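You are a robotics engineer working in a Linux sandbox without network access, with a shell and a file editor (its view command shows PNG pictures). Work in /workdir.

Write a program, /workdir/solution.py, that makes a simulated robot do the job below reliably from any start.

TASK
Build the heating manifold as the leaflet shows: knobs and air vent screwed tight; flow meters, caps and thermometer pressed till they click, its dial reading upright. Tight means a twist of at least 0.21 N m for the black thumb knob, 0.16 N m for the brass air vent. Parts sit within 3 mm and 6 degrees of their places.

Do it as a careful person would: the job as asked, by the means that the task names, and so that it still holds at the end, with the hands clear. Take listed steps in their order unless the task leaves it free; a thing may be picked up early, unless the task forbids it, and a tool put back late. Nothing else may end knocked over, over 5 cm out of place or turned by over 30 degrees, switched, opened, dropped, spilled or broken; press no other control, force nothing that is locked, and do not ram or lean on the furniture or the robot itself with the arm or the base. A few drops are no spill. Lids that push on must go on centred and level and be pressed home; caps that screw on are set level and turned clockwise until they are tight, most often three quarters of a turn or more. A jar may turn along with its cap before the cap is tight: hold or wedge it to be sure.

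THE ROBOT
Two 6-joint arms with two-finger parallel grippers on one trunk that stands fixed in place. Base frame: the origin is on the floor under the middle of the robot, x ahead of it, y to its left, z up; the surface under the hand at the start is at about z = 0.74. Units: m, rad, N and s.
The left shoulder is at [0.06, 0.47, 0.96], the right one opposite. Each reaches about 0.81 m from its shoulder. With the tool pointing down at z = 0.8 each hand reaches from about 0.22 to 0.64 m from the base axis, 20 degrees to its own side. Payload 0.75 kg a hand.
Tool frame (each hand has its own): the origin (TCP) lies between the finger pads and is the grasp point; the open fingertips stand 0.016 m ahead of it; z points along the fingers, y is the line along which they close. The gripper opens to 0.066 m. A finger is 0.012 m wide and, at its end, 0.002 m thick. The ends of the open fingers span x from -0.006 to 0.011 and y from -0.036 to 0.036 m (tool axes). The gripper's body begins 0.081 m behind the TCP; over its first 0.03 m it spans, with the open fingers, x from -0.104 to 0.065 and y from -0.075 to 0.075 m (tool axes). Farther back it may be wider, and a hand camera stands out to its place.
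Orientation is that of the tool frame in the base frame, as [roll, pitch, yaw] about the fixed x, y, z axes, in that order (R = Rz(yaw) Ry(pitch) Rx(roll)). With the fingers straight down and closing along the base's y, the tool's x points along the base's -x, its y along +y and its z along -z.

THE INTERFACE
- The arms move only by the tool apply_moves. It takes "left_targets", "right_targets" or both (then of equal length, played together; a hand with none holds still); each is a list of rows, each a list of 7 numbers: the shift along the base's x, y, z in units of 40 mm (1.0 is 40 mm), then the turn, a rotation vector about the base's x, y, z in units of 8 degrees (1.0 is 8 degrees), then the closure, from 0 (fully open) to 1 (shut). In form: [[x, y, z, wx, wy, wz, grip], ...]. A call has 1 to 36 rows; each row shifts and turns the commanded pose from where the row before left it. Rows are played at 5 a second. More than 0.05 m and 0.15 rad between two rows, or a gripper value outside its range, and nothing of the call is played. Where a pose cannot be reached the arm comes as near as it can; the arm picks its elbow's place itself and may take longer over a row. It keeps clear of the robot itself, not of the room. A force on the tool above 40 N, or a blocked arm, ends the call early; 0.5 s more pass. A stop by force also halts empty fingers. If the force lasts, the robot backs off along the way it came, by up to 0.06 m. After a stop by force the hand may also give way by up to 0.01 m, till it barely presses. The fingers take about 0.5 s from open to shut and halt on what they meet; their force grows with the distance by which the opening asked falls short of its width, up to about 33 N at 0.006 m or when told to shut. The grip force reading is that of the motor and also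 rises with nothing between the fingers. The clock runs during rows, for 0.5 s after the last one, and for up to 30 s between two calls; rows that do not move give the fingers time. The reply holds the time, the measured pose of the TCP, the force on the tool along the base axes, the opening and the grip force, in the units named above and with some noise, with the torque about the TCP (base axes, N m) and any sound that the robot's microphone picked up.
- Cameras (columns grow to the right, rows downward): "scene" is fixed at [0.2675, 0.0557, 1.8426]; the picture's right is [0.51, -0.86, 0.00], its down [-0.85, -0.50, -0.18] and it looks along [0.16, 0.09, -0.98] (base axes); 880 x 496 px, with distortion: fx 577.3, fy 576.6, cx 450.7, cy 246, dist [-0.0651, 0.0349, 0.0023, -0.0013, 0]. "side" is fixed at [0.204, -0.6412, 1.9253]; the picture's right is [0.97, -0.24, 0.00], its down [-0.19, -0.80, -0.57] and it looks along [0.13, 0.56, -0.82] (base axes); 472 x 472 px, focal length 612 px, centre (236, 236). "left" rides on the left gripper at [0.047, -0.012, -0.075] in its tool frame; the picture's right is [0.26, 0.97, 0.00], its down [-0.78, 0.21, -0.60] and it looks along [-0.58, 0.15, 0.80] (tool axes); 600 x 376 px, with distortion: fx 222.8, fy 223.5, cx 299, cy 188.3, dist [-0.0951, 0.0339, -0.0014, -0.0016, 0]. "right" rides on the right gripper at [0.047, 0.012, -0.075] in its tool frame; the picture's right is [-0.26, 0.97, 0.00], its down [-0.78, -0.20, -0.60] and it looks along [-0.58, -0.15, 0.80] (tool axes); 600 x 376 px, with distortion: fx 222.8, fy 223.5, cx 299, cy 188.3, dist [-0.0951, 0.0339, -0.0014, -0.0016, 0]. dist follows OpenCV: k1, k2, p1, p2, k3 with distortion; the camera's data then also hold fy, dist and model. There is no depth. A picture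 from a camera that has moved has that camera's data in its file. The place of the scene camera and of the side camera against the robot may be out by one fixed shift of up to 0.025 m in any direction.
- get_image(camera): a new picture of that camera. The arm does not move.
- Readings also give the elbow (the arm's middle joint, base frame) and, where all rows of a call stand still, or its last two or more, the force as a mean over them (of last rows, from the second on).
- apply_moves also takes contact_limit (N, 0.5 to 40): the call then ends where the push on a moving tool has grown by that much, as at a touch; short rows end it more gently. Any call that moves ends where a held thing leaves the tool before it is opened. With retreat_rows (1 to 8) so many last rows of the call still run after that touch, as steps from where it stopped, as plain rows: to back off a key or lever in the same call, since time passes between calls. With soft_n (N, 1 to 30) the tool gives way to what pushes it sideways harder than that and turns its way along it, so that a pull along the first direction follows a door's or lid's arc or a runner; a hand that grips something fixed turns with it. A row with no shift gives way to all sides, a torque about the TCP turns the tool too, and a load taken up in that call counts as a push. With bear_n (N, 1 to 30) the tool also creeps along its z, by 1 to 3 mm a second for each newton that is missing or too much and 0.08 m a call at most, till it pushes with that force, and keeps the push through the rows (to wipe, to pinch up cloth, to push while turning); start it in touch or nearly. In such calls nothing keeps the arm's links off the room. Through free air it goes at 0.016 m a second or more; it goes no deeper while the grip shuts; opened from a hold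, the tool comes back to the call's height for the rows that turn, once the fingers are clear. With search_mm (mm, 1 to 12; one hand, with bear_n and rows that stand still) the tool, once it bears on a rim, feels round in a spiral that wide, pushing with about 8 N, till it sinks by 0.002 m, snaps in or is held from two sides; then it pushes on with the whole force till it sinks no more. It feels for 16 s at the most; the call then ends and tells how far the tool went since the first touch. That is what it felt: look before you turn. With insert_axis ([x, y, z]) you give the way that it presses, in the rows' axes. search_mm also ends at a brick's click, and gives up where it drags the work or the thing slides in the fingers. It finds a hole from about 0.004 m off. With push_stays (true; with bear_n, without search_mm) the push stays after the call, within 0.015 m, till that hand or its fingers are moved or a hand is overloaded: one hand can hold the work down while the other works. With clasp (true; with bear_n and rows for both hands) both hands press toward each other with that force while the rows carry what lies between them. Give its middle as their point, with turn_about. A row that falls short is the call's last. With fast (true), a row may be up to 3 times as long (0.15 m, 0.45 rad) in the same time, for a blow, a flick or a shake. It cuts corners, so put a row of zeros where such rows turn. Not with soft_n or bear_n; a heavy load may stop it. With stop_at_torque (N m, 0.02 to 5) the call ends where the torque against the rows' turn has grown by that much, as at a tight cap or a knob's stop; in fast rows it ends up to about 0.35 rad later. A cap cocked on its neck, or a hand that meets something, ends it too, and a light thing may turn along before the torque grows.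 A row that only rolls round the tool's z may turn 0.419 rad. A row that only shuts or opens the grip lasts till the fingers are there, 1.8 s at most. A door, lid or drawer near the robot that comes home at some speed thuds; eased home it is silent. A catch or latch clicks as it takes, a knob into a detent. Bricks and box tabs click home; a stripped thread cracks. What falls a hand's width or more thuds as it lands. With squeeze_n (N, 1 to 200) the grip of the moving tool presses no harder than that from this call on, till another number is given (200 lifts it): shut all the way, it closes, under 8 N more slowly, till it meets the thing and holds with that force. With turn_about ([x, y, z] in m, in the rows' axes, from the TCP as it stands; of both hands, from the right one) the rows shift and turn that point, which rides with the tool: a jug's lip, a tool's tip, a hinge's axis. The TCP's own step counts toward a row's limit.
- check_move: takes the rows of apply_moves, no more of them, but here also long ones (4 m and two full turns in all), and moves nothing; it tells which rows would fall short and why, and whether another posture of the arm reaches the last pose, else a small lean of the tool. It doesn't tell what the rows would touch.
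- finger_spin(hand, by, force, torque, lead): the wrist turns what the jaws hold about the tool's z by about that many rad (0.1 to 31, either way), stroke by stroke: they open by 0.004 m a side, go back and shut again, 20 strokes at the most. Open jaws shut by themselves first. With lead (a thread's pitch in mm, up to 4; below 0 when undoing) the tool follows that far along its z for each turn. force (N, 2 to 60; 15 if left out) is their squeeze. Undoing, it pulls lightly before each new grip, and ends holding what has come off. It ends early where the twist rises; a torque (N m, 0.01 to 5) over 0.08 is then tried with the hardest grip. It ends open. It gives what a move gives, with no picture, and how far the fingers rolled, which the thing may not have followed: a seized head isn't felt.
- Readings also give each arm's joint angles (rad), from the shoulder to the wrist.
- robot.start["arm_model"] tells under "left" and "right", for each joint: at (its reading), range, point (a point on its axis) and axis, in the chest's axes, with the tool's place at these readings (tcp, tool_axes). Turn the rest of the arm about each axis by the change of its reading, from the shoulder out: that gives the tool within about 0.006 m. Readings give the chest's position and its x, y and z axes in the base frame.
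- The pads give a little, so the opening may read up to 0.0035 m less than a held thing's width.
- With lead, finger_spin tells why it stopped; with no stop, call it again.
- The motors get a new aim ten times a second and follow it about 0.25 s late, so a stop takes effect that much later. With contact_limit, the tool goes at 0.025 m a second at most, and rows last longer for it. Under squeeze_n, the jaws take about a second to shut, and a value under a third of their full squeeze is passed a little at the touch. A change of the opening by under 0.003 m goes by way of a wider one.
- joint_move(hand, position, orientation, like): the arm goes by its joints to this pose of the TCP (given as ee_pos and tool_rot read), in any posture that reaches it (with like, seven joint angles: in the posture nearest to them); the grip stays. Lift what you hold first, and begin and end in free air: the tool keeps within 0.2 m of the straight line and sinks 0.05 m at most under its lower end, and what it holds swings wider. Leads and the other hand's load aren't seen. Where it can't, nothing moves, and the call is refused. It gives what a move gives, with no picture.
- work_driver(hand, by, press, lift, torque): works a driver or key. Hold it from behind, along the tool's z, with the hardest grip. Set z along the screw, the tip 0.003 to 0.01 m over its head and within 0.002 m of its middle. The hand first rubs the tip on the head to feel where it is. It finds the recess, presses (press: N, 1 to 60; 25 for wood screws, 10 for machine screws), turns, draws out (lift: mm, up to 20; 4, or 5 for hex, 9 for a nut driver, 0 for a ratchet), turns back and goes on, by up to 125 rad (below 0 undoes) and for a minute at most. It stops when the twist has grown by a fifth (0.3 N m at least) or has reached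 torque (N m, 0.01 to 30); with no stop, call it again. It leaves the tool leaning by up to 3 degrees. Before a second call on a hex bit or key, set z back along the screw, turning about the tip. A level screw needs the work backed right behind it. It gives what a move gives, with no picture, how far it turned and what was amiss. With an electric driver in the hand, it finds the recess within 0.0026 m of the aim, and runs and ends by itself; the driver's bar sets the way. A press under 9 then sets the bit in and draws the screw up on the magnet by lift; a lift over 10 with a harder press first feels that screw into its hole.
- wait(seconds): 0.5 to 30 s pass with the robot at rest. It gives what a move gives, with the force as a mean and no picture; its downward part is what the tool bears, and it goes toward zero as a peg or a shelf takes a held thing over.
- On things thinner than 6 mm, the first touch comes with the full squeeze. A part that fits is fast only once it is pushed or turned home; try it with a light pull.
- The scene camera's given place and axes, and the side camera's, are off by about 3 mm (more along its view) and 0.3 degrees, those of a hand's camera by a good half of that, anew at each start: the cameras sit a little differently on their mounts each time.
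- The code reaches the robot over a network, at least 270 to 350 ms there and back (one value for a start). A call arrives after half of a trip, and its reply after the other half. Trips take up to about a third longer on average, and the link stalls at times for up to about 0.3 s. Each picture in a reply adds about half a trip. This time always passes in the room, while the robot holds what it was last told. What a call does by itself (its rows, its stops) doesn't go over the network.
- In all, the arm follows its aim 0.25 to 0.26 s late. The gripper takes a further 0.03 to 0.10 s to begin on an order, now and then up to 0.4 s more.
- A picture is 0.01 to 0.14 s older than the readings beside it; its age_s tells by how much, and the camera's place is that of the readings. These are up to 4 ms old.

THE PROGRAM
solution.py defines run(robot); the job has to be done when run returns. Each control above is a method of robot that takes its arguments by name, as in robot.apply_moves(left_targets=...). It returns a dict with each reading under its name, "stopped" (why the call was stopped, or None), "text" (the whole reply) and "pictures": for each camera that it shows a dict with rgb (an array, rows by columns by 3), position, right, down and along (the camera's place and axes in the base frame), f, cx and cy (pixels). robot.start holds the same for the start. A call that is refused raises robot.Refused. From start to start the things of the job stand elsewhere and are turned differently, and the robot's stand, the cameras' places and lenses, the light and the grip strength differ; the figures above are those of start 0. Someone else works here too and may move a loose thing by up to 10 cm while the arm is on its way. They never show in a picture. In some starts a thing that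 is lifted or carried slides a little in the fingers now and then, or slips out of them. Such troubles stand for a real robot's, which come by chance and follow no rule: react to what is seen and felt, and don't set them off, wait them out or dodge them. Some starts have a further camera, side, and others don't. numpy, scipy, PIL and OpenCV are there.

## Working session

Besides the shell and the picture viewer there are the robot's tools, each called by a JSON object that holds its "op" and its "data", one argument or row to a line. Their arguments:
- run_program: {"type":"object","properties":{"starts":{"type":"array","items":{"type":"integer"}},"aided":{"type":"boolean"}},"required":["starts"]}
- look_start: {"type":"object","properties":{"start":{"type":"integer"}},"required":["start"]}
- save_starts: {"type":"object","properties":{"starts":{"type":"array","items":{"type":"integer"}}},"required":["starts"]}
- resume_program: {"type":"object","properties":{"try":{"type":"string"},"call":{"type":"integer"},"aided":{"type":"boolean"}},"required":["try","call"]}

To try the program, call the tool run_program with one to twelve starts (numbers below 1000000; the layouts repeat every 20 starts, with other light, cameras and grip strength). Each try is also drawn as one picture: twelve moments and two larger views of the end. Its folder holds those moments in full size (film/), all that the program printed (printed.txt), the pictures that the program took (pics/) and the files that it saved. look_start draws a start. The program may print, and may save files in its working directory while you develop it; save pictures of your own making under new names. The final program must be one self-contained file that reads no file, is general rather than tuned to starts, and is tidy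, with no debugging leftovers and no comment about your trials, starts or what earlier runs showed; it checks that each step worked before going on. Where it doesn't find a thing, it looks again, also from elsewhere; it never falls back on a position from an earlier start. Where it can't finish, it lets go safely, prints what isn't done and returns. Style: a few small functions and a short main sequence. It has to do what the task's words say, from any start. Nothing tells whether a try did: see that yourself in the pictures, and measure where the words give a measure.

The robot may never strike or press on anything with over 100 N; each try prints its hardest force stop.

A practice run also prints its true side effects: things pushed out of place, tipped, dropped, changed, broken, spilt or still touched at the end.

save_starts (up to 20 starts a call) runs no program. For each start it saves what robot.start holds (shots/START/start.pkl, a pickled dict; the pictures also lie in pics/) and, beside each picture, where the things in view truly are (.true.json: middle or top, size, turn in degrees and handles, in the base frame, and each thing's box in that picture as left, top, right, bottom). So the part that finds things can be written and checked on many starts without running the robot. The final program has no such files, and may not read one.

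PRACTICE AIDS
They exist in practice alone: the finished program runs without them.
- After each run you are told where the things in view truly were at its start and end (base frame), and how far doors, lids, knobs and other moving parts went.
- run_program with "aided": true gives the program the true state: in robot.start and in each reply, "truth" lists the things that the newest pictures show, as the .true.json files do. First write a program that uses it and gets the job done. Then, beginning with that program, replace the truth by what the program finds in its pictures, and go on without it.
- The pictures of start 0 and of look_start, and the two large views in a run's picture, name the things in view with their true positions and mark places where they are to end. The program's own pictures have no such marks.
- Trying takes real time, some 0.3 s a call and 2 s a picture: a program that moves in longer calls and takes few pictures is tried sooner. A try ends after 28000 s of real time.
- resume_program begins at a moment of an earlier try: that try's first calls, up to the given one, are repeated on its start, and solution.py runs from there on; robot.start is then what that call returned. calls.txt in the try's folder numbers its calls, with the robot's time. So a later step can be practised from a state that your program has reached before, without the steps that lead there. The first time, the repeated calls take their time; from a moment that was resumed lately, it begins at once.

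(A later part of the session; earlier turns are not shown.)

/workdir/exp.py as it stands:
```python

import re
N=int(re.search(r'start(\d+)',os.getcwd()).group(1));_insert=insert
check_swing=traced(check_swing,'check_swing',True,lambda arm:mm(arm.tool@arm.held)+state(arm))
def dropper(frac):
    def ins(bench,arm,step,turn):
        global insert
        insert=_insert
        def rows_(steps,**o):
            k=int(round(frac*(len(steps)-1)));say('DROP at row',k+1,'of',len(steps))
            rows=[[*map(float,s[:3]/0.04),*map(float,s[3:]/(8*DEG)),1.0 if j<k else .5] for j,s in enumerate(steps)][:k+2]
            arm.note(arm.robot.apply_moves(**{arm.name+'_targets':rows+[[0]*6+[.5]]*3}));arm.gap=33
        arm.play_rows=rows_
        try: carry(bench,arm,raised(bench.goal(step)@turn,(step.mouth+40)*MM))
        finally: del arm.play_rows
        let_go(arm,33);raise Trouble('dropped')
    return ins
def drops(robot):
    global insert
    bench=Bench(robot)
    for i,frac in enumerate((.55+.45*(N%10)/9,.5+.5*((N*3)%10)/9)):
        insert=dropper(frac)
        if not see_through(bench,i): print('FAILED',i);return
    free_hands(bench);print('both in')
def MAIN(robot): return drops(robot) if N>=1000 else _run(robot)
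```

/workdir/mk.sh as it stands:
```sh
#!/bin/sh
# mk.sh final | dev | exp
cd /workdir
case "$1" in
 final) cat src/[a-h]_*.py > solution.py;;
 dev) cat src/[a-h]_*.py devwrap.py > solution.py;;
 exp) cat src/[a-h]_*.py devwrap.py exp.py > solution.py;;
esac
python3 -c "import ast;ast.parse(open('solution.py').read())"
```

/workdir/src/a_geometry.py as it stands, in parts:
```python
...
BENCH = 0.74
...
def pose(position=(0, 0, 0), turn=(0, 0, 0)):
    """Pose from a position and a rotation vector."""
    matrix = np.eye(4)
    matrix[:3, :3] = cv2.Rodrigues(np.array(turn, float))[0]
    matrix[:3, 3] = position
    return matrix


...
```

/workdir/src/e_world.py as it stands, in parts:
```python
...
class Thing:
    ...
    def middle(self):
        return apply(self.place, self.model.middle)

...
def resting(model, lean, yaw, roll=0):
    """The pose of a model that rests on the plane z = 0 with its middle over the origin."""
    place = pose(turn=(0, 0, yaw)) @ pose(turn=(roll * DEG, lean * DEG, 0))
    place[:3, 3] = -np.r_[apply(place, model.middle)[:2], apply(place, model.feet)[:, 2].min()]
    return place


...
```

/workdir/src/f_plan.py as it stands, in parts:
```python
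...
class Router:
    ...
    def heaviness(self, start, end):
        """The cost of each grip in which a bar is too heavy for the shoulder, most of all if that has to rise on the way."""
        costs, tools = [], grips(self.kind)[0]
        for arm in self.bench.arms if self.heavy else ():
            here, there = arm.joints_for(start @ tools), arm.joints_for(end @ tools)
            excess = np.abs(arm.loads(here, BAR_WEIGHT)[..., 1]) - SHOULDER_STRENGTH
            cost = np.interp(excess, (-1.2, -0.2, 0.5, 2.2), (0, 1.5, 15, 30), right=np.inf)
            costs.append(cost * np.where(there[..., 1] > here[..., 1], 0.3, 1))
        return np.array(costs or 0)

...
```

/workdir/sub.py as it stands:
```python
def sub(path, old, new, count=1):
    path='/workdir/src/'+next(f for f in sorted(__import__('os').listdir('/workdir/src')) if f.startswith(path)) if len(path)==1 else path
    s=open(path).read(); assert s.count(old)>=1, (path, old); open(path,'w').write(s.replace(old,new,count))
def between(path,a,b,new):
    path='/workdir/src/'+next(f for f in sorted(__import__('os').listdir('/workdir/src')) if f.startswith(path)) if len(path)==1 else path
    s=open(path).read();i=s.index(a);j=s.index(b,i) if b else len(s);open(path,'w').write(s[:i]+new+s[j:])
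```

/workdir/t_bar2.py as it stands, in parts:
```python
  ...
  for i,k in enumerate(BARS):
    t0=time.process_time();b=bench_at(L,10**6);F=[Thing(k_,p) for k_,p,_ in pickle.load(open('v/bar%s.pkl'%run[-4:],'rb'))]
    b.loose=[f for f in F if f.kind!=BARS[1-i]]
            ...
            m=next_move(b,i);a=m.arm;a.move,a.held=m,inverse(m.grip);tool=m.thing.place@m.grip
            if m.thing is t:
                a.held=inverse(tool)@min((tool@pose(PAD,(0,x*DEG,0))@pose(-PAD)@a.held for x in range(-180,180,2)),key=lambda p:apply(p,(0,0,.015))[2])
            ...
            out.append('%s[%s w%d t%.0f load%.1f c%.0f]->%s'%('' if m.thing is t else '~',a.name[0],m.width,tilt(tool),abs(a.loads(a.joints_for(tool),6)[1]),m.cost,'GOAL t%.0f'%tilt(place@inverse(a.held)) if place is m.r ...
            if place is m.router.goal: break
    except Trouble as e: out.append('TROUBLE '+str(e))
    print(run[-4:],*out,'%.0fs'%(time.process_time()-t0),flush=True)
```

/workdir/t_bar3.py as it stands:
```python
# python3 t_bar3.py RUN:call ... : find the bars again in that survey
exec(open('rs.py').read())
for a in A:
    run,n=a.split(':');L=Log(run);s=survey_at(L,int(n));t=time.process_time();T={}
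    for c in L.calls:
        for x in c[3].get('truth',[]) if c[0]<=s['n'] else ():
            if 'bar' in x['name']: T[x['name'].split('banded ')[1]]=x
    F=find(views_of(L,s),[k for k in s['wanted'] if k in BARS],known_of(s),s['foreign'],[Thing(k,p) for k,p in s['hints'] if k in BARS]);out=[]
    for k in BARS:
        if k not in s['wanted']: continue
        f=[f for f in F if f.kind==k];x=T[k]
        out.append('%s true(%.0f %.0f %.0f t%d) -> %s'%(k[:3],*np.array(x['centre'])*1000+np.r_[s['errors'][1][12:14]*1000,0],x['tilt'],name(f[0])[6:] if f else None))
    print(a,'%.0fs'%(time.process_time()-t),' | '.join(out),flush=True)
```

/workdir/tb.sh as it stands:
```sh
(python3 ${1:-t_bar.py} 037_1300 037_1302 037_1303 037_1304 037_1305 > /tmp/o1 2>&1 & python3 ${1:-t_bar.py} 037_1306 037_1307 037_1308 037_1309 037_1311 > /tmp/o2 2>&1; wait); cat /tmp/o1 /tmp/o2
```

```bash
cd /workdir; for f in runs/032_start251 runs/032_start258 runs/036_start1266 runs/036_start1267 runs/036_start1277; do grep -B1 -A1 "out of reach" $f/log.txt | sed 's/   */ /g' | cut -c1-210; done; sed -i "s#pickle.load(open('v/bar%s.pkl'%run\[-4:\],'rb'))#pickle.load(open('v/bar%s.pkl'%run[-4:],'rb'))#; s/            if m.thing is t:$/            if 0:/" t_bar2.py; python3 - <<'E'
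s=open('/workdir/t_bar2.py').read()
s=s.replace("            if place is m.router.goal: break\n","""            if place is m.router.goal: break
            if m.thing is t and not t.upright:
                l=np.degrees(np.arctan2(-t.place[2,0],t.place[2,2]));t.place=pose((*t.middle[:2],BENCH))@resting(t.model,0 if l<0 else 90,np.arctan2(-t.place[0,1],t.place[1,1]))
""")
open('/workdir/t_bar2.py','w').write(s)
E
timeout 560 sh tb.sh t_bar2.py
```

```text
 855 2006 fit#279 flow meter 0.53/1.00 [0.6 -1.2 -0.1|-0.1 0.1 0.0]
 856 2008 !! apply_moves None | left hand out of reach, approached as far as the arm can: row 2 (row 2: the arm would meet the robot's body; short by 0.003 m and 0.0 rad)
 856 2008 settle L (212.2 276.9 796.6|-8.8 -5.0 y30.0) -> True [0.6 0.2 -2.3|0.1 0.3 -0.1]
 620 1429 swivel R -100 -0.003 -> False (506.8 -80.7 831.1|35.4 -7.1 y169.3)w28.3 F[-6 -8 9]
 621 1431 !! apply_moves None | right hand out of reach, approached as far as the arm can: row 1 (row 1: the arm can't take that pose from this posture; short by 0.0 m and 0.052 rad)
 622 1436 swivel R 101.2 -0.001288 -> False (508.6 -93.2 820.4|-2.0 36.5 y-94.1)w42.7 F[-15 -12 8]
 902 2103 fit#342 flow meter 0.58/1.00 [0.6 -0.6 0.1|-0.2 -0.3 0.0]
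 904 2106 !! apply_moves None | left hand out of reach, approached as far as the arm can: row 1 (row 1: the arm would meet the robot's body; short by 0.004 m and 0.0 rad)
 906 2109 settle L (251.9 425.0 795.1|0.1 -10.1 y90.0) -> True [-0.6 0.2 0.5|0.1 0.5 -0.1]
 648 1616 swivel R -90 -0.003 -> False (499.6 -40.8 856.4|41.8 -1.4 y179.2)w30.5 F[-2 -6 4] M0.16
 649 1617 !! apply_moves None | right hand out of reach, approached as far as the arm can: row 1 (row 1: the arm can't take that pose from this posture; short by 0.0 m and 0.052 rad)
 650 1622 swivel R 91.41 -0.001024 -> False (497.3 -44.7 847.7|-2.5 42.1 y-92.9)w42.6 F[-10 -6 2] M-0.11
1169 2663 lower L (264.0 84.0 740.0|0.0 0.0 y30.0) -8 -> [9.4 -4.5 0.6|-1.8 -1.4 1.2]w34.0 F[-1 3 5]
1170 2664 !! apply_moves None | left hand out of reach, approached as far as the arm can: row 2 (row 2: the arm would meet the robot's body; short by 0.004 m and 0.017 rad)
1170 2664 lower L (264.0 84.0 740.0|0.0 0.0 y30.0) -11 -> [9.5 -4.6 0.6|-1.8 -1.4 1.2]w34.0 F[-1 4 5]
1171 2665 !! apply_moves None | left hand out of reach, approached as far as the arm can: row 2 (row 2: the arm would meet the robot's body; short by 0.004 m and 0.0 rad)
1171 2665 lower L (264.0 84.0 740.0|0.0 0.0 y30.0) -14 -> [9.5 -4.7 0.6|-1.7 -1.5 1.2]w34.0 F[-2 2 5]
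1174 2670 !! apply_moves None | left hand out of reach, approached as far as the arm can: row 3 (row 3: the arm can't take that pose from this posture; short by 0.008 m and 0.017 rad
1174 2670 let_go L 45 -> 
1300 supply(434 90 776 l23) roll-22 [l w21 t53 load12.4 c4]->GOAL t31 1s
1300 return(377 55 762 l0) roll0 [l w21 t10 load13.8 c0]->GOAL t10 1s
1302 return(433 60 823 l87) roll87 [l w21 t47 load12.8 c3]->GOAL t40 1s
1303 supply(637 55 762 l0) roll-0 TROUBLE no way to take the supply bar 3s
1303 return(485 61 794 l63) roll63 [l w21 t34 load14.0 c3]->GOAL t30 1s
1304 return(317 84 765 l128) roll-128 [l w21 t38 load10.4 c11]->(264 44 767 l45) [l w21 t10 load12.4 c0]->GOAL t10 29s
1305 supply(520 47 785 l71) roll-71 [l w21 t28 load15.7 c23]->(364 484 767 l45) [l w21 t31 load7.7 c2]->GOAL t31 41s
1305 return(336 66 770 l172) roll177 [l w18 t18 load11.4 c13]->(304 -56 767 l125) [r w21 t41 load13.0 c4]->GOAL t50 38s
1306 supply(516 63 786 l64) roll-64 [l w21 t27 load15.4 c15]->(284 64 767 l45) [l w21 t25 load11.7 c1]->GOAL t25 29s
1306 return(452 41 784 l87) roll-87 TROUBLE no way to take the return bar 1s
1307 supply(524 66 797 l9) roll9 [l w21 t27 load15.2 c11]->(364 4 762 l0) [l w21 t25 load13.9 c1]->GOAL t25 4s
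1307 return(342 24 762 l0) roll0 [l w21 t18 load13.5 c1]->GOAL t18 1s
1308 supply(504 41 797 l15) roll15 [l w21 t27 load15.2 c12]->(304 44 762 l0) [l w21 t25 load11.8 c1]->GOAL t25 3s
1308 return(410 40 796 l1) roll-1 [l w21 t18 load13.8 c1]->GOAL t18 1s
1309 supply(495 91 795 l35) roll35 [l w21 t27 load14.2 c6]->GOAL t60 1s
1309 return(421 95 798 l14) roll14 [l w21 t18 load13.2 c1]->GOAL t31 0s
```

```bash
cd /workdir; python3 - <<'E'
exec(open('sub.py').read())
sub('f','np.where(there[..., 1] > here[..., 1], 0.3, 1)','np.where((there[..., 1] > here[..., 1]) & (end is self.goal), 0.3, 1)')
E
timeout 560 sh tb.sh t_bar2.py | grep supply; cat tp.sh
```

```text
1300 supply(434 90 776 l23) roll-22 [l w21 t53 load12.4 c4]->GOAL t31 1s
1303 supply(637 55 762 l0) roll-0 TROUBLE no way to take the supply bar 4s
1305 supply(520 47 785 l71) roll-71 [l w21 t28 load15.3 c34]->(344 484 767 l45) [l w21 t25 load8.8 c1]->GOAL t25 43s
1306 supply(516 63 786 l64) roll-64 [l w21 t27 load15.4 c30]->(284 64 767 l45) [l w21 t25 load11.7 c1]->GOAL t25 43s
1307 supply(524 66 797 l9) roll9 [l w21 t39 load14.8 c19]->GOAL t45 4s
1308 supply(504 41 797 l15) roll15 [l w21 t31 load15.0 c21]->GOAL t45 4s
1309 supply(495 91 795 l35) roll35 [l w21 t27 load14.2 c6]->GOAL t60 1s
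(python3 t_plan.py 120 121 122 123 124 125 126 127 128 129 > /tmp/o1 2>&1 &  python3 t_plan.py 130 131 132 133 134 135 136 137 138 139 > /tmp/o2 2>&1; wait); cat /tmp/o1 /tmp/o2 | python3 -c "
import sys,re
for l in sys.stdin:
    l=l.replace('np.int64','');l=re.sub(r'\d+\.stroke ([lr]) \[(\d+), \(?[-\d]+\)?, (\d+)\]',r'S\3',l);l=re.sub(r'\d+\.~[LR]:[a-z ]*\([-\d,]*\)->\([-\d,]*\) c[0-4]\.\d t\d+(?= \||$)','~',l);print(l.strip().replace(' | ',' '))
"
```

```bash
cd /workdir; sh mk.sh exp
```

```text
(no output)
```

{"op": "run_program", "data": {
  "starts": [1302,1304,1305,1306,1311,1312,1313,1321],
  "aided": true
}}

```text
start 1302: the program ran to its end; ended at 756 s after 248 calls; force stops 1, the hardest at 40 N; side effects: none; picture: runs/039_start1302/film.png
truly, at the start (base frame, m): red-banded supply bar middle [0.322, 0.026, 0.762], turned -91.0 degrees; blue-banded return bar middle [0.242, 0.049, 0.762], turned -94.0 degrees; clamp bridge middle [0.249, -0.18, 0.747], turned 10.0 degrees; clamp bridge middle [0.605, -0.311, 0.747], turned -111.0 degrees; brass valve insert middle [0.253, 0.228, 0.754], turned -71.0 degrees; brass valve insert middle [0.208, 0.268, 0.754], turned 51.0 degrees; brass valve insert middle [0.391, -0.019, 0.754], turned -132.0 degrees; brass valve insert middle [0.605, 0.33, 0.754], turned -6.0 degrees; black thumb knob middle [0.422, -0.164, 0.749], turned -26.0 degrees; black thumb knob middle [0.588, -0.142, 0.749], turned 99.0 degrees; flow meter middle [0.437, 0.39, 0.769], turned -171.0 degrees; blue valve cap middle [0.611, 0.008, 0.757], turned 142.0 degrees; flow meter middle [0.351, 0.194, 0.769], turned -91.0 degrees; blue valve cap middle [0.48, -0.261, 0.757], turned -117.0 degrees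; flow meter middle [0.408, 0.217, 0.769], turned -159.0 degrees; blue valve cap middle [0.632, 0.159, 0.757], turned 14.0 degrees
truly, at the end (base frame, m): red-banded supply bar middle [0.447, 0.182, 0.798], turned -67.0 degrees; blue-banded return bar middle [0.242, 0.049, 0.762], turned -94.0 degrees; clamp bridge middle [0.249, -0.18, 0.747], turned 10.0 degrees; clamp bridge middle [0.605, -0.311, 0.747], turned -111.0 degrees; brass valve insert middle [0.253, 0.228, 0.754], turned -71.0 degrees; brass valve insert middle [0.208, 0.268, 0.754], turned 51.0 degrees; brass valve insert middle [0.364, -0.029, 0.749], turned -99.0 degrees; brass valve insert middle [0.605, 0.33, 0.754], turned -6.0 degrees; black thumb knob middle [0.422, -0.164, 0.749], turned -26.0 degrees; black thumb knob middle [0.588, -0.142, 0.749], turned 99.0 degrees; flow meter middle [0.437, 0.39, 0.769], turned -171.0 degrees; blue valve cap middle [0.336, -0.177, 0.757], turned -69.0 degrees; flow meter middle [0.351, 0.194, 0.769], turned -91.0 degrees; blue valve cap middle [0.48, -0.261, 0.757], turned -117.0 degrees; flow meter middle [0.451, 0.223, 0.75], turned 65.0 degrees; blue valve cap middle [0.632, 0.159, 0.757], turned 14.0 degrees
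Step 1, supply bar: dropped
Step 1, supply bar: stopped in row 5 (left hand): the force on the tool passed its limit at 40 N (the readings are from after the stop); the commanded pose is now the measured one
Step 1, supply bar: no way to take the supply bar
Step 1, supply bar: no way to take the supply bar
Step 1, supply bar: no way to take the supply bar
FAILED 0
calls 248 clock 756 real 1696 cpu 496 rss 262

start 1304: the program ran to its end; ended at 764 s after 223 calls; force stops 0; side effects: none; picture: runs/039_start1304/film.png
truly, at the start (base frame, m): red-banded supply bar middle [0.314, 0.036, 0.762], turned -90.0 degrees; blue-banded return bar middle [0.246, 0.059, 0.762], turned 91.0 degrees; clamp bridge middle [0.367, -0.154, 0.747], turned 66.0 degrees; clamp bridge middle [0.327, -0.27, 0.747], turned -173.0 degrees; brass valve insert middle [0.59, 0.295, 0.754], turned 33.0 degrees; brass valve insert middle [0.451, 0.457, 0.754], turned -77.0 degrees; brass valve insert middle [0.39, 0.063, 0.754], turned -169.0 degrees; brass valve insert middle [0.585, 0.1, 0.754], turned 66.0 degrees; black thumb knob middle [0.422, -0.269, 0.749], turned -29.0 degrees; black thumb knob middle [0.493, -0.192, 0.749], turned 75.0 degrees; flow meter middle [0.469, 0.379, 0.769], turned 153.0 degrees; blue valve cap middle [0.267, -0.266, 0.757], turned 56.0 degrees; flow meter middle [0.424, 0.409, 0.769], turned 80.0 degrees; blue valve cap middle [0.236, -0.143, 0.757], turned -24.0 degrees; flow meter middle [0.613, 0.427, 0.769], turned 150.0 degrees; blue valve cap middle [0.605, 0.049, 0.757], turned 1.0 degrees
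truly, at the end (base frame, m): red-banded supply bar middle [0.612, 0.06, 0.762], turned -79.0 degrees; blue-banded return bar middle [0.246, 0.059, 0.762], turned 91.0 degrees; clamp bridge middle [0.367, -0.154, 0.747], turned 66.0 degrees; clamp bridge middle [0.327, -0.27, 0.747], turned -173.0 degrees; brass valve insert middle [0.59, 0.295, 0.754], turned 33.0 degrees; brass valve insert middle [0.451, 0.457, 0.754], turned -77.0 degrees; brass valve insert middle [0.39, 0.063, 0.754], turned -169.0 degrees; brass valve insert middle [0.649, 0.108, 0.749], turned 105.0 degrees; black thumb knob middle [0.422, -0.269, 0.749], turned -29.0 degrees; black thumb knob middle [0.493, -0.192, 0.749], turned 75.0 degrees; flow meter middle [0.469, 0.379, 0.769], turned 153.0 degrees; blue valve cap middle [0.267, -0.266, 0.757], turned 56.0 degrees; flow meter middle [0.424, 0.409, 0.769], turned 80.0 degrees; blue valve cap middle [0.236, -0.143, 0.757], turned -24.0 degrees; flow meter middle [0.613, 0.427, 0.769], turned 150.0 degrees; blue valve cap middle [0.645, 0.085, 0.757], turned -7.0 degrees
Step 1, supply bar: dropped
Step 1, supply bar: the fingers missed the insert
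Step 1, supply bar: the insert is not where it was
Step 1, supply bar: the fingers missed the insert
Step 1, supply bar: the insert is not where it was
FAILED 0
calls 223 clock 764 real 1475 cpu 421 rss 261

start 1305: the program ran to its end; ended at 824 s after 292 calls; force stops 2, the hardest at 40 N; side effects: none; picture: runs/039_start1305/film.png
truly, at the start (base frame, m): red-banded supply bar middle [0.335, 0.05, 0.762], turned -90.0 degrees; blue-banded return bar middle [0.257, -0.023, 0.762], turned 96.0 degrees; clamp bridge middle [0.383, -0.002, 0.747], turned -1.0 degrees; clamp bridge middle [0.235, -0.253, 0.747], turned 8.0 degrees; brass valve insert middle [0.42, 0.372, 0.754], turned 102.0 degrees; brass valve insert middle [0.23, 0.221, 0.754], turned -21.0 degrees; brass valve insert middle [0.608, 0.254, 0.754], turned -49.0 degrees; brass valve insert middle [0.432, 0.216, 0.754], turned -96.0 degrees; black thumb knob middle [0.671, -0.175, 0.749], turned -138.0 degrees; black thumb knob middle [0.437, -0.287, 0.749], turned -67.0 degrees; flow meter middle [0.59, 0.404, 0.769], turned 95.0 degrees; blue valve cap middle [0.439, -0.176, 0.757], turned 142.0 degrees; flow meter middle [0.538, 0.404, 0.75], turned 2.0 degrees; blue valve cap middle [0.317, -0.255, 0.757], turned -176.0 degrees; flow meter middle [0.224, 0.35, 0.769], turned -68.0 degrees; blue valve cap middle [0.602, 0.151, 0.757], turned 69.0 degrees
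truly, at the end (base frame, m): red-banded supply bar middle [0.505, 0.049, 0.786], turned -90.0 degrees; blue-banded return bar middle [0.432, 0.05, 0.786], turned -90.0 degrees; clamp bridge middle [0.332, 0.068, 0.747], turned -1.0 degrees; clamp bridge middle [0.235, -0.253, 0.747], turned 8.0 degrees; brass valve insert middle [0.42, 0.372, 0.754], turned 102.0 degrees; brass valve insert middle [0.23, 0.221, 0.754], turned -21.0 degrees; brass valve insert middle [0.608, 0.254, 0.754], turned -49.0 degrees; brass valve insert middle [0.432, 0.216, 0.754], turned -96.0 degrees; black thumb knob middle [0.671, -0.175, 0.749], turned -138.0 degrees; black thumb knob middle [0.437, -0.287, 0.749], turned -67.0 degrees; flow meter middle [0.59, 0.404, 0.769], turned 95.0 degrees; blue valve cap middle [0.439, -0.176, 0.757], turned 142.0 degrees; flow meter middle [0.538, 0.404, 0.75], turned 2.0 degrees; blue valve cap middle [0.317, -0.255, 0.757], turned -176.0 degrees; flow meter middle [0.224, 0.35, 0.769], turned -68.0 degrees; blue valve cap middle [0.602, 0.151, 0.757], turned 69.0 degrees
Step 1, supply bar: dropped
Step 1, supply bar: stopped in row 13 (left hand): the force on the tool passed its limit at 40 N (the readings are from after the stop); the commanded pose is now the measured one
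Step 2, return bar: dropped
both in
calls 292 clock 824 real 1584 cpu 420 rss 267

start 1306: the program ran to its end; ended at 1305 s after 488 calls; force stops 0; side effects: none; picture: runs/039_start1306/film.png
truly, at the start (base frame, m): red-banded supply bar middle [0.344, 0.049, 0.762], turned -86.0 degrees; blue-banded return bar middle [0.26, 0.065, 0.762], turned -90.0 degrees; clamp bridge middle [0.516, -0.218, 0.747], turned -94.0 degrees; clamp bridge middle [0.335, -0.191, 0.747], turned -97.0 degrees; brass valve insert middle [0.205, 0.057, 0.754], turned -101.0 degrees; brass valve insert middle [0.623, 0.253, 0.754], turned -47.0 degrees; brass valve insert middle [0.309, 0.501, 0.754], turned -20.0 degrees; brass valve insert middle [0.523, 0.213, 0.754], turned 58.0 degrees; black thumb knob middle [0.366, -0.134, 0.749], turned 6.0 degrees; black thumb knob middle [0.357, -0.303, 0.749], turned -147.0 degrees; flow meter middle [0.248, 0.421, 0.769], turned -38.0 degrees; blue valve cap middle [0.598, 0.027, 0.757], turned 145.0 degrees; flow meter middle [0.37, 0.22, 0.769], turned -107.0 degrees; blue valve cap middle [0.308, -0.139, 0.757], turned 33.0 degrees; flow meter middle [0.45, 0.419, 0.769], turned 36.0 degrees; blue valve cap middle [0.595, -0.101, 0.757], turned -137.0 degrees
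truly, at the end (base frame, m): red-banded supply bar middle [0.506, 0.049, 0.786], turned -90.0 degrees; blue-banded return bar middle [0.432, 0.05, 0.786], turned -90.0 degrees; clamp bridge middle [0.516, -0.218, 0.747], turned -94.0 degrees; clamp bridge middle [0.335, -0.191, 0.747], turned -97.0 degrees; brass valve insert middle [0.205, 0.057, 0.754], turned -101.0 degrees; brass valve insert middle [0.623, 0.253, 0.754], turned -47.0 degrees; brass valve insert middle [0.309, 0.501, 0.754], turned -20.0 degrees; brass valve insert middle [0.523, 0.213, 0.754], turned 58.0 degrees; black thumb knob middle [0.366, -0.134, 0.749], turned 6.0 degrees; black thumb knob middle [0.357, -0.303, 0.749], turned -147.0 degrees; flow meter middle [0.248, 0.421, 0.769], turned -38.0 degrees; blue valve cap middle [0.62, 0.337, 0.757], turned 105.0 degrees; flow meter middle [0.37, 0.22, 0.769], turned -107.0 degrees; blue valve cap middle [0.308, -0.139, 0.757], turned 33.0 degrees; flow meter middle [0.45, 0.419, 0.769], turned 36.0 degrees; blue valve cap middle [0.595, -0.101, 0.757], turned -137.0 degrees
Step 1, supply bar: dropped
Step 1, supply bar: the supply bar is not where it was
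Step 1, supply bar: the supply bar is not where it was
Step 1, supply bar: the left hand fell short
Step 2, return bar: dropped
both in
calls 488 clock 1305 real 1975 cpu 503 rss 273

start 1311: the program ran to its end; ended at 634 s after 247 calls; force stops 0; side effects: none; picture: runs/039_start1311/film.png
truly, at the start (base frame, m): red-banded supply bar middle [0.327, 0.055, 0.762], turned -88.0 degrees; blue-banded return bar middle [0.242, 0.008, 0.762], turned -87.0 degrees; clamp bridge middle [0.276, -0.286, 0.747], turned -4.0 degrees; clamp bridge middle [0.424, -0.185, 0.747], turned 95.0 degrees; brass valve insert middle [0.609, 0.243, 0.754], turned -178.0 degrees; brass valve insert middle [0.318, 0.427, 0.754], turned -57.0 degrees; brass valve insert middle [0.258, 0.187, 0.754], turned -58.0 degrees; brass valve insert middle [0.607, 0.116, 0.754], turned 60.0 degrees; black thumb knob middle [0.586, -0.118, 0.749], turned 112.0 degrees; black thumb knob middle [0.529, -0.164, 0.749], turned 84.0 degrees; flow meter middle [0.372, 0.087, 0.761], turned -18.0 degrees; blue valve cap middle [0.496, -0.235, 0.757], turned 173.0 degrees; flow meter middle [0.497, 0.451, 0.769], turned 35.0 degrees; blue valve cap middle [0.606, -0.343, 0.757], turned 152.0 degrees; flow meter middle [0.5, 0.406, 0.769], turned -128.0 degrees; blue valve cap middle [0.441, -0.31, 0.757], turned 124.0 degrees
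truly, at the end (base frame, m): red-banded supply bar middle [0.506, 0.049, 0.786], turned -90.0 degrees; blue-banded return bar middle [0.432, 0.05, 0.786], turned -90.0 degrees; clamp bridge middle [0.276, -0.286, 0.747], turned -4.0 degrees; clamp bridge middle [0.424, -0.185, 0.747], turned 95.0 degrees; brass valve insert middle [0.609, 0.243, 0.754], turned -178.0 degrees; brass valve insert middle [0.318, 0.427, 0.754], turned -57.0 degrees; brass valve insert middle [0.258, 0.187, 0.754], turned -58.0 degrees; brass valve insert middle [0.607, 0.116, 0.754], turned 60.0 degrees; black thumb knob middle [0.586, -0.118, 0.749], turned 112.0 degrees; black thumb knob middle [0.529, -0.164, 0.749], turned 84.0 degrees; flow meter middle [0.645, 0.309, 0.769], turned 95.0 degrees; blue valve cap middle [0.496, -0.235, 0.757], turned 173.0 degrees; flow meter middle [0.497, 0.451, 0.769], turned 35.0 degrees; blue valve cap middle [0.606, -0.343, 0.757], turned 152.0 degrees; flow meter middle [0.5, 0.406, 0.769], turned -128.0 degrees; blue valve cap middle [0.441, -0.31, 0.757], turned 124.0 degrees
Step 1, supply bar: dropped
Step 2, return bar: dropped
both in
calls 247 clock 634 real 1032 cpu 206 rss 265

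start 1312: the program ran to its end; ended at 1121 s after 389 calls; force stops 0; side effects: none; picture: runs/039_start1312/film.png
truly, at the start (base frame, m): red-banded supply bar middle [0.347, 0.052, 0.762], turned -92.0 degrees; blue-banded return bar middle [0.233, 0.048, 0.762], turned -89.0 degrees; clamp bridge middle [0.552, -0.211, 0.747], turned -24.0 degrees; clamp bridge middle [0.344, -0.261, 0.747], turned 86.0 degrees; brass valve insert middle [0.451, 0.426, 0.754], turned 92.0 degrees; brass valve insert middle [0.406, 0.377, 0.754], turned 180.0 degrees; brass valve insert middle [0.594, 0.111, 0.754], turned -68.0 degrees; brass valve insert middle [0.228, 0.337, 0.754], turned 157.0 degrees; black thumb knob middle [0.311, -0.149, 0.749], turned 30.0 degrees; black thumb knob middle [0.391, -0.187, 0.749], turned -103.0 degrees; flow meter middle [0.614, 0.258, 0.769], turned -68.0 degrees; blue valve cap middle [0.239, -0.223, 0.757], turned -19.0 degrees; flow meter middle [0.336, 0.433, 0.769], turned 118.0 degrees; blue valve cap middle [0.245, -0.142, 0.757], turned 52.0 degrees; flow meter middle [0.223, 0.219, 0.769], turned 48.0 degrees; blue valve cap middle [0.226, -0.277, 0.757], turned 168.0 degrees
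truly, at the end (base frame, m): red-banded supply bar middle [0.506, 0.05, 0.786], turned -90.0 degrees; blue-banded return bar middle [0.432, 0.051, 0.786], turned -90.0 degrees; clamp bridge middle [0.552, -0.211, 0.747], turned -24.0 degrees; clamp bridge middle [0.344, -0.261, 0.747], turned 86.0 degrees; brass valve insert middle [0.451, 0.426, 0.754], turned 92.0 degrees; brass valve insert middle [0.406, 0.377, 0.754], turned 180.0 degrees; brass valve insert middle [0.594, 0.111, 0.754], turned -68.0 degrees; brass valve insert middle [0.228, 0.337, 0.754], turned 157.0 degrees; black thumb knob middle [0.311, -0.149, 0.749], turned 30.0 degrees; black thumb knob middle [0.391, -0.187, 0.749], turned -103.0 degrees; flow meter middle [0.614, 0.258, 0.769], turned -68.0 degrees; blue valve cap middle [0.239, -0.223, 0.757], turned -19.0 degrees; flow meter middle [0.335, 0.403, 0.75], turned 178.0 degrees; blue valve cap middle [0.245, -0.142, 0.757], turned 52.0 degrees; flow meter middle [0.223, 0.219, 0.769], turned 48.0 degrees; blue valve cap middle [0.226, -0.277, 0.757], turned 168.0 degrees
Step 1, supply bar: dropped
Step 1, supply bar: the fingers missed the supply bar
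Step 1, supply bar: stopped in row 9 (left hand): the held thing left the tool; the commanded pose is now the measured one
Step 2, return bar: dropped
both in
calls 389 clock 1121 real 1970 cpu 600 rss 284

start 1313: the program ran to its end; ended at 990 s after 364 calls; force stops 2, the hardest at 40 N; side effects: none; picture: runs/039_start1313/film.png
truly, at the start (base frame, m): red-banded supply bar middle [0.385, 0.078, 0.762], turned 102.0 degrees; blue-banded return bar middle [0.287, 0.055, 0.762], turned -88.0 degrees; clamp bridge middle [0.404, -0.159, 0.747], turned -149.0 degrees; clamp bridge middle [0.286, -0.192, 0.747], turned -17.0 degrees; brass valve insert middle [0.259, 0.305, 0.754], turned 137.0 degrees; brass valve insert middle [0.572, 0.395, 0.754], turned -13.0 degrees; brass valve insert middle [0.258, 0.236, 0.754], turned 28.0 degrees; brass valve insert middle [0.484, 0.265, 0.761], turned -90.0 degrees; black thumb knob middle [0.543, -0.209, 0.749], turned -85.0 degrees; black thumb knob middle [0.486, -0.152, 0.749], turned 71.0 degrees; flow meter middle [0.563, 0.213, 0.769], turned 56.0 degrees; blue valve cap middle [0.377, -0.258, 0.757], turned 107.0 degrees; flow meter middle [0.427, 0.414, 0.769], turned 71.0 degrees; blue valve cap middle [0.614, -0.166, 0.757], turned -152.0 degrees; flow meter middle [0.521, 0.448, 0.769], turned 6.0 degrees; blue valve cap middle [0.651, 0.029, 0.757], turned 52.0 degrees
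truly, at the end (base frame, m): red-banded supply bar middle [0.456, 0.505, 0.762], turned 0.0 degrees; blue-banded return bar middle [0.287, 0.055, 0.762], turned -88.0 degrees; clamp bridge middle [0.404, -0.159, 0.747], turned -149.0 degrees; clamp bridge middle [0.286, -0.192, 0.747], turned -17.0 degrees; brass valve insert middle [0.259, 0.305, 0.754], turned 137.0 degrees; brass valve insert middle [0.572, 0.395, 0.754], turned -13.0 degrees; brass valve insert middle [0.258, 0.236, 0.754], turned 28.0 degrees; brass valve insert middle [0.484, 0.265, 0.76], turned -90.0 degrees; black thumb knob middle [0.543, -0.209, 0.749], turned -85.0 degrees; black thumb knob middle [0.486, -0.152, 0.749], turned 71.0 degrees; flow meter middle [0.601, 0.216, 0.75], turned 77.0 degrees; blue valve cap middle [0.377, -0.258, 0.757], turned 107.0 degrees; flow meter middle [0.427, 0.414, 0.769], turned 71.0 degrees; blue valve cap middle [0.614, -0.166, 0.757], turned -152.0 degrees; flow meter middle [0.521, 0.448, 0.769], turned 6.0 degrees; blue valve cap middle [0.673, 0.342, 0.757], turned 122.0 degrees
Step 1, supply bar: dropped
Step 1, supply bar: stopped in row 4 (left hand): the held thing left the tool; the commanded pose is now the measured one
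Step 1, supply bar: stopped in row 12 (left hand): the force on the tool passed its limit at 40 N (the readings are from after the stop); the commanded pose is now the measured one
Step 1, supply bar: stopped in row 27 (left hand): the held thing left the tool; the commanded pose is now the measured one
Step 1, supply bar: the supply bar is not where it was
FAILED 0
calls 364 clock 990 real 1432 cpu 285 rss 250

start 1321: the program ran to its end; ended at 1195 s after 413 calls; force stops 0; side effects: none; picture: runs/039_start1321/film.png
truly, at the start (base frame, m): red-banded supply bar middle [0.372, 0.01, 0.762], turned 92.0 degrees; blue-banded return bar middle [0.226, 0.042, 0.762], turned 88.0 degrees; clamp bridge middle [0.434, -0.171, 0.747], turned 106.0 degrees; clamp bridge middle [0.568, -0.112, 0.747], turned -17.0 degrees; brass valve insert middle [0.462, 0.216, 0.754], turned 88.0 degrees; brass valve insert middle [0.584, 0.334, 0.754], turned -177.0 degrees; brass valve insert middle [0.367, 0.18, 0.754], turned -12.0 degrees; brass valve insert middle [0.309, 0.182, 0.754], turned -111.0 degrees; black thumb knob middle [0.384, -0.318, 0.749], turned 87.0 degrees; black thumb knob middle [0.607, 0.031, 0.749], turned -157.0 degrees; flow meter middle [0.214, 0.266, 0.769], turned 23.0 degrees; blue valve cap middle [0.312, -0.167, 0.757], turned -35.0 degrees; flow meter middle [0.304, 0.091, 0.769], turned 135.0 degrees; blue valve cap middle [0.684, -0.187, 0.757], turned -162.0 degrees; flow meter middle [0.515, 0.413, 0.769], turned -92.0 degrees; blue valve cap middle [0.454, -0.262, 0.757], turned -171.0 degrees
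truly, at the end (base frame, m): red-banded supply bar middle [0.506, 0.05, 0.786], turned -90.0 degrees; blue-banded return bar middle [0.432, 0.049, 0.786], turned -90.0 degrees; clamp bridge middle [0.434, -0.171, 0.747], turned 106.0 degrees; clamp bridge middle [0.568, -0.112, 0.747], turned -17.0 degrees; brass valve insert middle [0.462, 0.216, 0.754], turned 88.0 degrees; brass valve insert middle [0.526, 0.432, 0.75], turned 147.0 degrees; brass valve insert middle [0.381, 0.203, 0.75], turned -71.0 degrees; brass valve insert middle [0.384, 0.23, 0.749], turned 55.0 degrees; black thumb knob middle [0.384, -0.318, 0.749], turned 87.0 degrees; black thumb knob middle [0.441, 0.427, 0.749], turned 124.0 degrees; flow meter middle [0.214, 0.266, 0.769], turned 23.0 degrees; blue valve cap middle [0.312, -0.167, 0.757], turned -35.0 degrees; flow meter middle [0.275, -0.015, 0.75], turned -119.0 degrees; blue valve cap middle [0.684, -0.187, 0.757], turned -162.0 degrees; flow meter middle [0.468, 0.472, 0.75], turned -55.0 degrees; blue valve cap middle [0.454, -0.262, 0.757], turned -171.0 degrees
Step 1, supply bar: the left hand fell short
Step 2, return bar: the left hand fell short
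Step 2, return bar: stopped in row 5 (left hand): the held thing left the tool; the commanded pose is now the measured one
both in
calls 413 clock 1195 real 1710 cpu 408 rss 278
```

```bash
cd /workdir; for s in 1313 1312 1321 1305; do echo == $s; awk '/DROP/{f=1} f' runs/039_start$s/log.txt | grep -E "DROP|next_move|TROUBLE|shut|drop_off|-> +\(.*w|!!" | sed 's/   */ /g'| cut -c1-150 | head -30; done
```

```text
== 1313
 130 310 DROP at row 13 of 18
 133 318 TROUBLE in mount : dropped
 169 421 next_move 0 -> Move(25.5 supply bar(408.7 43.4 773.4|69.3 20.7 y121.1) L tilt20 w21 aside) cpu35
 183 474 shut L supply bar 21 -> w20.7 F[0 1 4]
 184 476 !! apply_moves stopped in row 4 (left hand): the held thing left the tool; the commanded pose is now the measured one | 
 184 476 TROUBLE in pick : stopped in row 4 (left hand): the held thing left the tool; the commanded pose is now the measured one
 222 582 next_move 0 -> Move(30.5 supply bar(408.4 39.5 776.7|69.6 19.3 y70.5) L tilt21 w21 aside) cpu39
 230 627 shut L supply bar 21 -> w21.8 F[-9 6 3]
 232 630 -> (424.6 39.4 775.5|20.5 20.1 y-162.5)w21.1 F[-13 9 -4]
 233 630 drop_off L False -> (320.3 517.6 740.1|0.0 0.0 y-120.0),(0.0 0.0 0.0|0.0 0.0 y0.0)
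 234 636 !! apply_moves stopped in row 12 (left hand): the force on the tool passed its limit at 40 N (the readings are from after the stop); the comm
 234 636 TROUBLE in travel : stopped in row 12 (left hand): the force on the tool passed its limit at 40 N (the readings are from after the stop); the
 234 636 drop_off L -> (320.3 517.6 740.1|0.0 0.0 y-120.0),(0.0 0.0 0.0|0.0 0.0 y0.0)
 235 640 !! apply_moves stopped in row 12 (left hand): the force on the tool passed its limit at 40 N (the readings are from after the stop); the comm
 235 640 TROUBLE in travel : stopped in row 12 (left hand): the force on the tool passed its limit at 40 N (the readings are from after the stop); the
 235 640 drop_off L -> (320.3 517.6 740.1|0.0 0.0 y-120.0),(0.0 0.0 0.0|0.0 0.0 y0.0)
 287 775 next_move 0 -> Move(7.5 supply bar(321.7 520.7 740.1|-0.3 -0.6 y-119.7) L tilt1 w21 aside)
 295 805 shut L supply bar 21 -> w20.8 F[-1 0 3]
 297 808 drop_off L False -> (520.3 530.4 740.1|0.0 0.0 y120.0),(0.0 0.0 0.0|0.0 0.0 y0.0)
 298 815 !! apply_moves stopped in row 27 (left hand): the held thing left the tool; the commanded pose is now the measured one | heard: thud
 298 815 TROUBLE in travel : stopped in row 27 (left hand): the held thing left the tool; the commanded pose is now the measured one
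 337 924 next_move 0 -> Move(8.1 supply bar(526.5 546.7 740.4|0.4 0.7 y-112.6) L tilt10 w21 aside)
 346 955 shut L supply bar 21 -> w21.5 F[-3 -1 3]
 348 957 drop_off L False -> (424.0 496.6 740.1|0.0 0.0 y-90.0),(0.0 0.0 0.0|0.0 0.0 y0.0)
 362 979 TROUBLE in set_down : the supply bar is not where it was
== 1312
 78 218 DROP at row 11 of 16
 81 226 TROUBLE in mount : dropped
 117 328 next_move 0 -> Move(8.9 supply bar(451.2 37.8 793.6|-58.6 0.2 y179.3) L tilt41 w21 aside) cpu41
 134 386 TROUBLE in shut : the fingers missed the supply bar
 172 491 next_move 0 -> Move(14.0 supply bar(440.0 37.7 800.0|-28.6 0.2 y179.8) L tilt61 w21 aside) cpu38
 180 536 shut L supply bar 21 -> w21.2 F[-4 9 4]
 182 538 -> (442.7 34.8 847.0|-28.5 -1.3 y-179.9)w21.2 F[ 6 -11 -14]
 183 538 drop_off L False -> (344.0 463.2 756.3|0.0 45.0 y-90.0),(0.0 0.0 0.0|0.0 0.0 y0.0)
 231 670 next_move 0 -> Move(2.7 supply bar(344.2 463.9 740.1|0.2 -0.7 y-91.5) L tilt25 w21 own)
 239 717 shut L supply bar 21 -> w21.1 F[3 1 5]
 241 719 drop_off L True -> (509.3 37.9 764.0|0.0 0.0 y-0.3),(0.0 0.0 0.0|0.0 0.0 y0.0)
 242 723 !! apply_moves stopped in row 9 (left hand): the held thing left the tool; the commanded pose is now the measured one | 
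 242 723 TROUBLE in travel : stopped in row 9 (left hand): the held thing left the tool; the commanded pose is now the measured one
 281 830 next_move 0 -> Move(2.8 supply bar(337.5 440.2 739.8|0.4 -0.6 y-88.2) L tilt30 w21 own)
 289 878 shut L supply bar 21 -> w21.0 F[3 1 4]
 291 880 drop_off L True -> (509.3 37.9 764.0|0.0 0.0 y-0.3),(0.0 0.0 0.0|0.0 0.0 y0.0)
 309 912 next_move 1 -> Move(0.4 return bar(236.7 37.3 740.3|-0.1 0.2 y0.3) L tilt10 w21 own)
 316 924 shut L return bar 21 -> w21.0 F[ 0 -1 5]
 318 927 drop_off L True -> (435.3 38.2 764.0|0.0 0.0 y-0.3),(0.0 0.0 0.0|0.0 0.0 y0.0)
 318 927 DROP at row 13 of 16
 321 935 TROUBLE in mount : dropped
 357 1037 next_move 1 -> Move(0.9 return bar(419.4 42.9 775.3|-0.3 -0.0 y1.4) L tilt18 w21 own)
 369 1087 shut L return bar 21 -> w21.2 F[-1 1 2]
 371 1089 drop_off L True -> (435.3 38.2 764.0|0.0 0.0 y-0.3),(0.0 0.0 0.0|0.0 0.0 y0.0)
== 1321
 94 253 DROP at row 21 of 34
 95 260 TROUBLE in travel : the left hand fell short
 131 364 next_move 0 -> Move(1.7 supply bar(570.5 257.3 763.9|2.8 9.3 y-21.9) L tilt32 w21 own)
 138 400 shut L supply bar 21 -> w21.1 F[2 0 4]
 140 403 drop_off L True -> (520.9 67.2 764.0|0.0 0.0 y0.1),(0.0 0.0 0.0|0.0 0.0 y0.0)
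 157 430 next_move 1 -> Move(0.5 return bar(226.0 59.8 739.9|-0.3 -0.0 y178.5) L tilt10 w21 own)
 165 446 shut L return bar 21 -> w21.3 F[ 1 -2 5]
 167 448 drop_off L True -> (446.9 67.1 764.0|0.0 0.0 y0.1),(0.0 0.0 0.0|0.0 0.0 y0.0)
 167 448 DROP at row 28 of 41
 168 456 TROUBLE in travel : the left hand fell short
 204 563 next_move 1 -> Move(16.0 return bar(389.4 128.5 787.0|-33.4 -19.2 y-157.4) L tilt52 w21 aside) cpu36
 222 628 shut L return bar 21 -> w21.8 F[ 2 -7 3]
 223 629 !! apply_moves stopped in row 5 (left hand): the held thing left the tool; the commanded pose is now the measured one | 
 223 629 TROUBLE in pick : stopped in row 5 (left hand): the held thing left the tool; the commanded pose is now the measured one
 262 741 next_move 1 -> Move(10.1 flow meter(309.7 94.9 752.4|-66.7 -22.6 y23.6) L tilt5 w19 aside) cpu39
 270 787 shut L flow meter 19 -> w20.5 F[-3 6 2]
 272 790 drop_off L False -> (258.8 18.6 752.6|59.6 -29.9 y150.0),(0.0 0.0 0.0|0.0 0.0 y0.0)
 323 926 next_move 1 -> Move(9.9 return bar(392.9 142.5 787.1|-30.7 -24.9 y-148.4) L tilt49 w21 aside) cpu31
 330 973 shut L return bar 21 -> w21.2 F[-1 1 5]
 332 975 -> (392.7 140.4 833.1|-30.8 -25.9 y-148.4)w21.2 F[ 4 -11 -13]
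 333 975 drop_off L False -> (374.4 526.0 756.3|-20.7 37.8 y-60.0),(0.0 0.0 0.0|0.0 0.0 y0.0)
 381 1111 next_move 1 -> Move(0.4 return bar(375.1 524.8 740.0|0.2 -0.6 y-61.1) L tilt9 w21 own)
 389 1143 shut L return bar 21 -> w21.1 F[3 1 6]
 391 1146 drop_off L True -> (446.9 67.1 764.0|0.0 0.0 y0.1),(0.0 0.0 0.0|0.0 0.0 y0.0)
== 1305
 46 157 DROP at row 14 of 17
 49 166 TROUBLE in mount : dropped
 85 269 next_move 0 -> Move(27.2 supply bar(496.3 48.5 776.7|23.5 -1.3 y3.6) L tilt35 w21 own) cpu3
 98 322 shut L supply bar 21 -> w21.3 F[0 0 3]
 100 324 -> (490.7 53.2 813.6|27.8 -3.2 y-0.1)w21.2 F[-14 8 -5]
 101 324 drop_off L True -> (506.2 43.1 764.0|0.0 0.0 y0.4),(0.0 0.0 0.0|0.0 0.0 y0.0)
 102 330 !! apply_moves stopped in row 13 (left hand): the force on the tool passed its limit at 40 N (the readings are from after the stop); the comm
 102 330 TROUBLE in travel : stopped in row 13 (left hand): the force on the tool passed its limit at 40 N (the readings are from after the stop); the
 102 330 drop_off L -> (520.3 510.4 740.1|0.0 0.0 y120.0),(0.0 0.0 0.0|0.0 0.0 y0.0)
 103 335 !! apply_moves stopped in row 21 (left hand): the force on the tool passed its limit at 40 N (the readings are from after the stop); the comm
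 103 335 TROUBLE in travel : stopped in row 21 (left hand): the force on the tool passed its limit at 40 N (the readings are from after the stop); the
 103 335 drop_off L -> (520.3 510.4 740.1|0.0 0.0 y120.0),(0.0 0.0 0.0|0.0 0.0 y0.0)
 155 471 next_move 0 -> Move(2.9 supply bar(522.9 512.5 740.8|0.3 -0.3 y120.1) L tilt25 w21 own)
 164 517 shut L supply bar 21 -> w21.0 F[-1 -1 7]
 166 519 drop_off L True -> (506.2 43.1 764.0|0.0 0.0 y0.4),(0.0 0.0 0.0|0.0 0.0 y0.0)
 192 572 next_move 1 -> Move(7.4 bridge(376.7 -10.0 740.1|-0.2 0.1 y-90.9) L tilt10 w20 aside)
 200 588 shut L bridge 20 -> w19.5 F[ 1 -1 4]
 202 590 drop_off L False -> (324.0 64.0 740.0|0.0 0.0 y90.0),(0.0 0.0 0.0|0.0 0.0 y180.0)
 213 608 next_move 1 -> Move(2.7 return bar(242.5 -31.9 739.1|-0.2 -0.0 y-173.8) L tilt36 w21 own)
 227 631 shut L return bar 21 -> w20.9 F[ 0 -1 -3]
 229 633 drop_off L True -> (432.2 42.5 764.0|0.0 0.0 y0.4),(0.0 0.0 0.0|0.0 0.0 y0.0)
 229 633 DROP at row 32 of 41
 232 645 TROUBLE in mount : dropped
 268 750 next_move 1 -> Move(0.6 return bar(385.0 63.5 760.4|-0.4 -9.5 y-21.6) L tilt9 w21 own)
 276 794 shut L return bar 21 -> w21.2 F[ 2 -1 5]
 278 796 drop_off L True -> (432.2 42.5 764.0|0.0 0.0 y0.4),(0.0 0.0 0.0|0.0 0.0 y0.0)
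```

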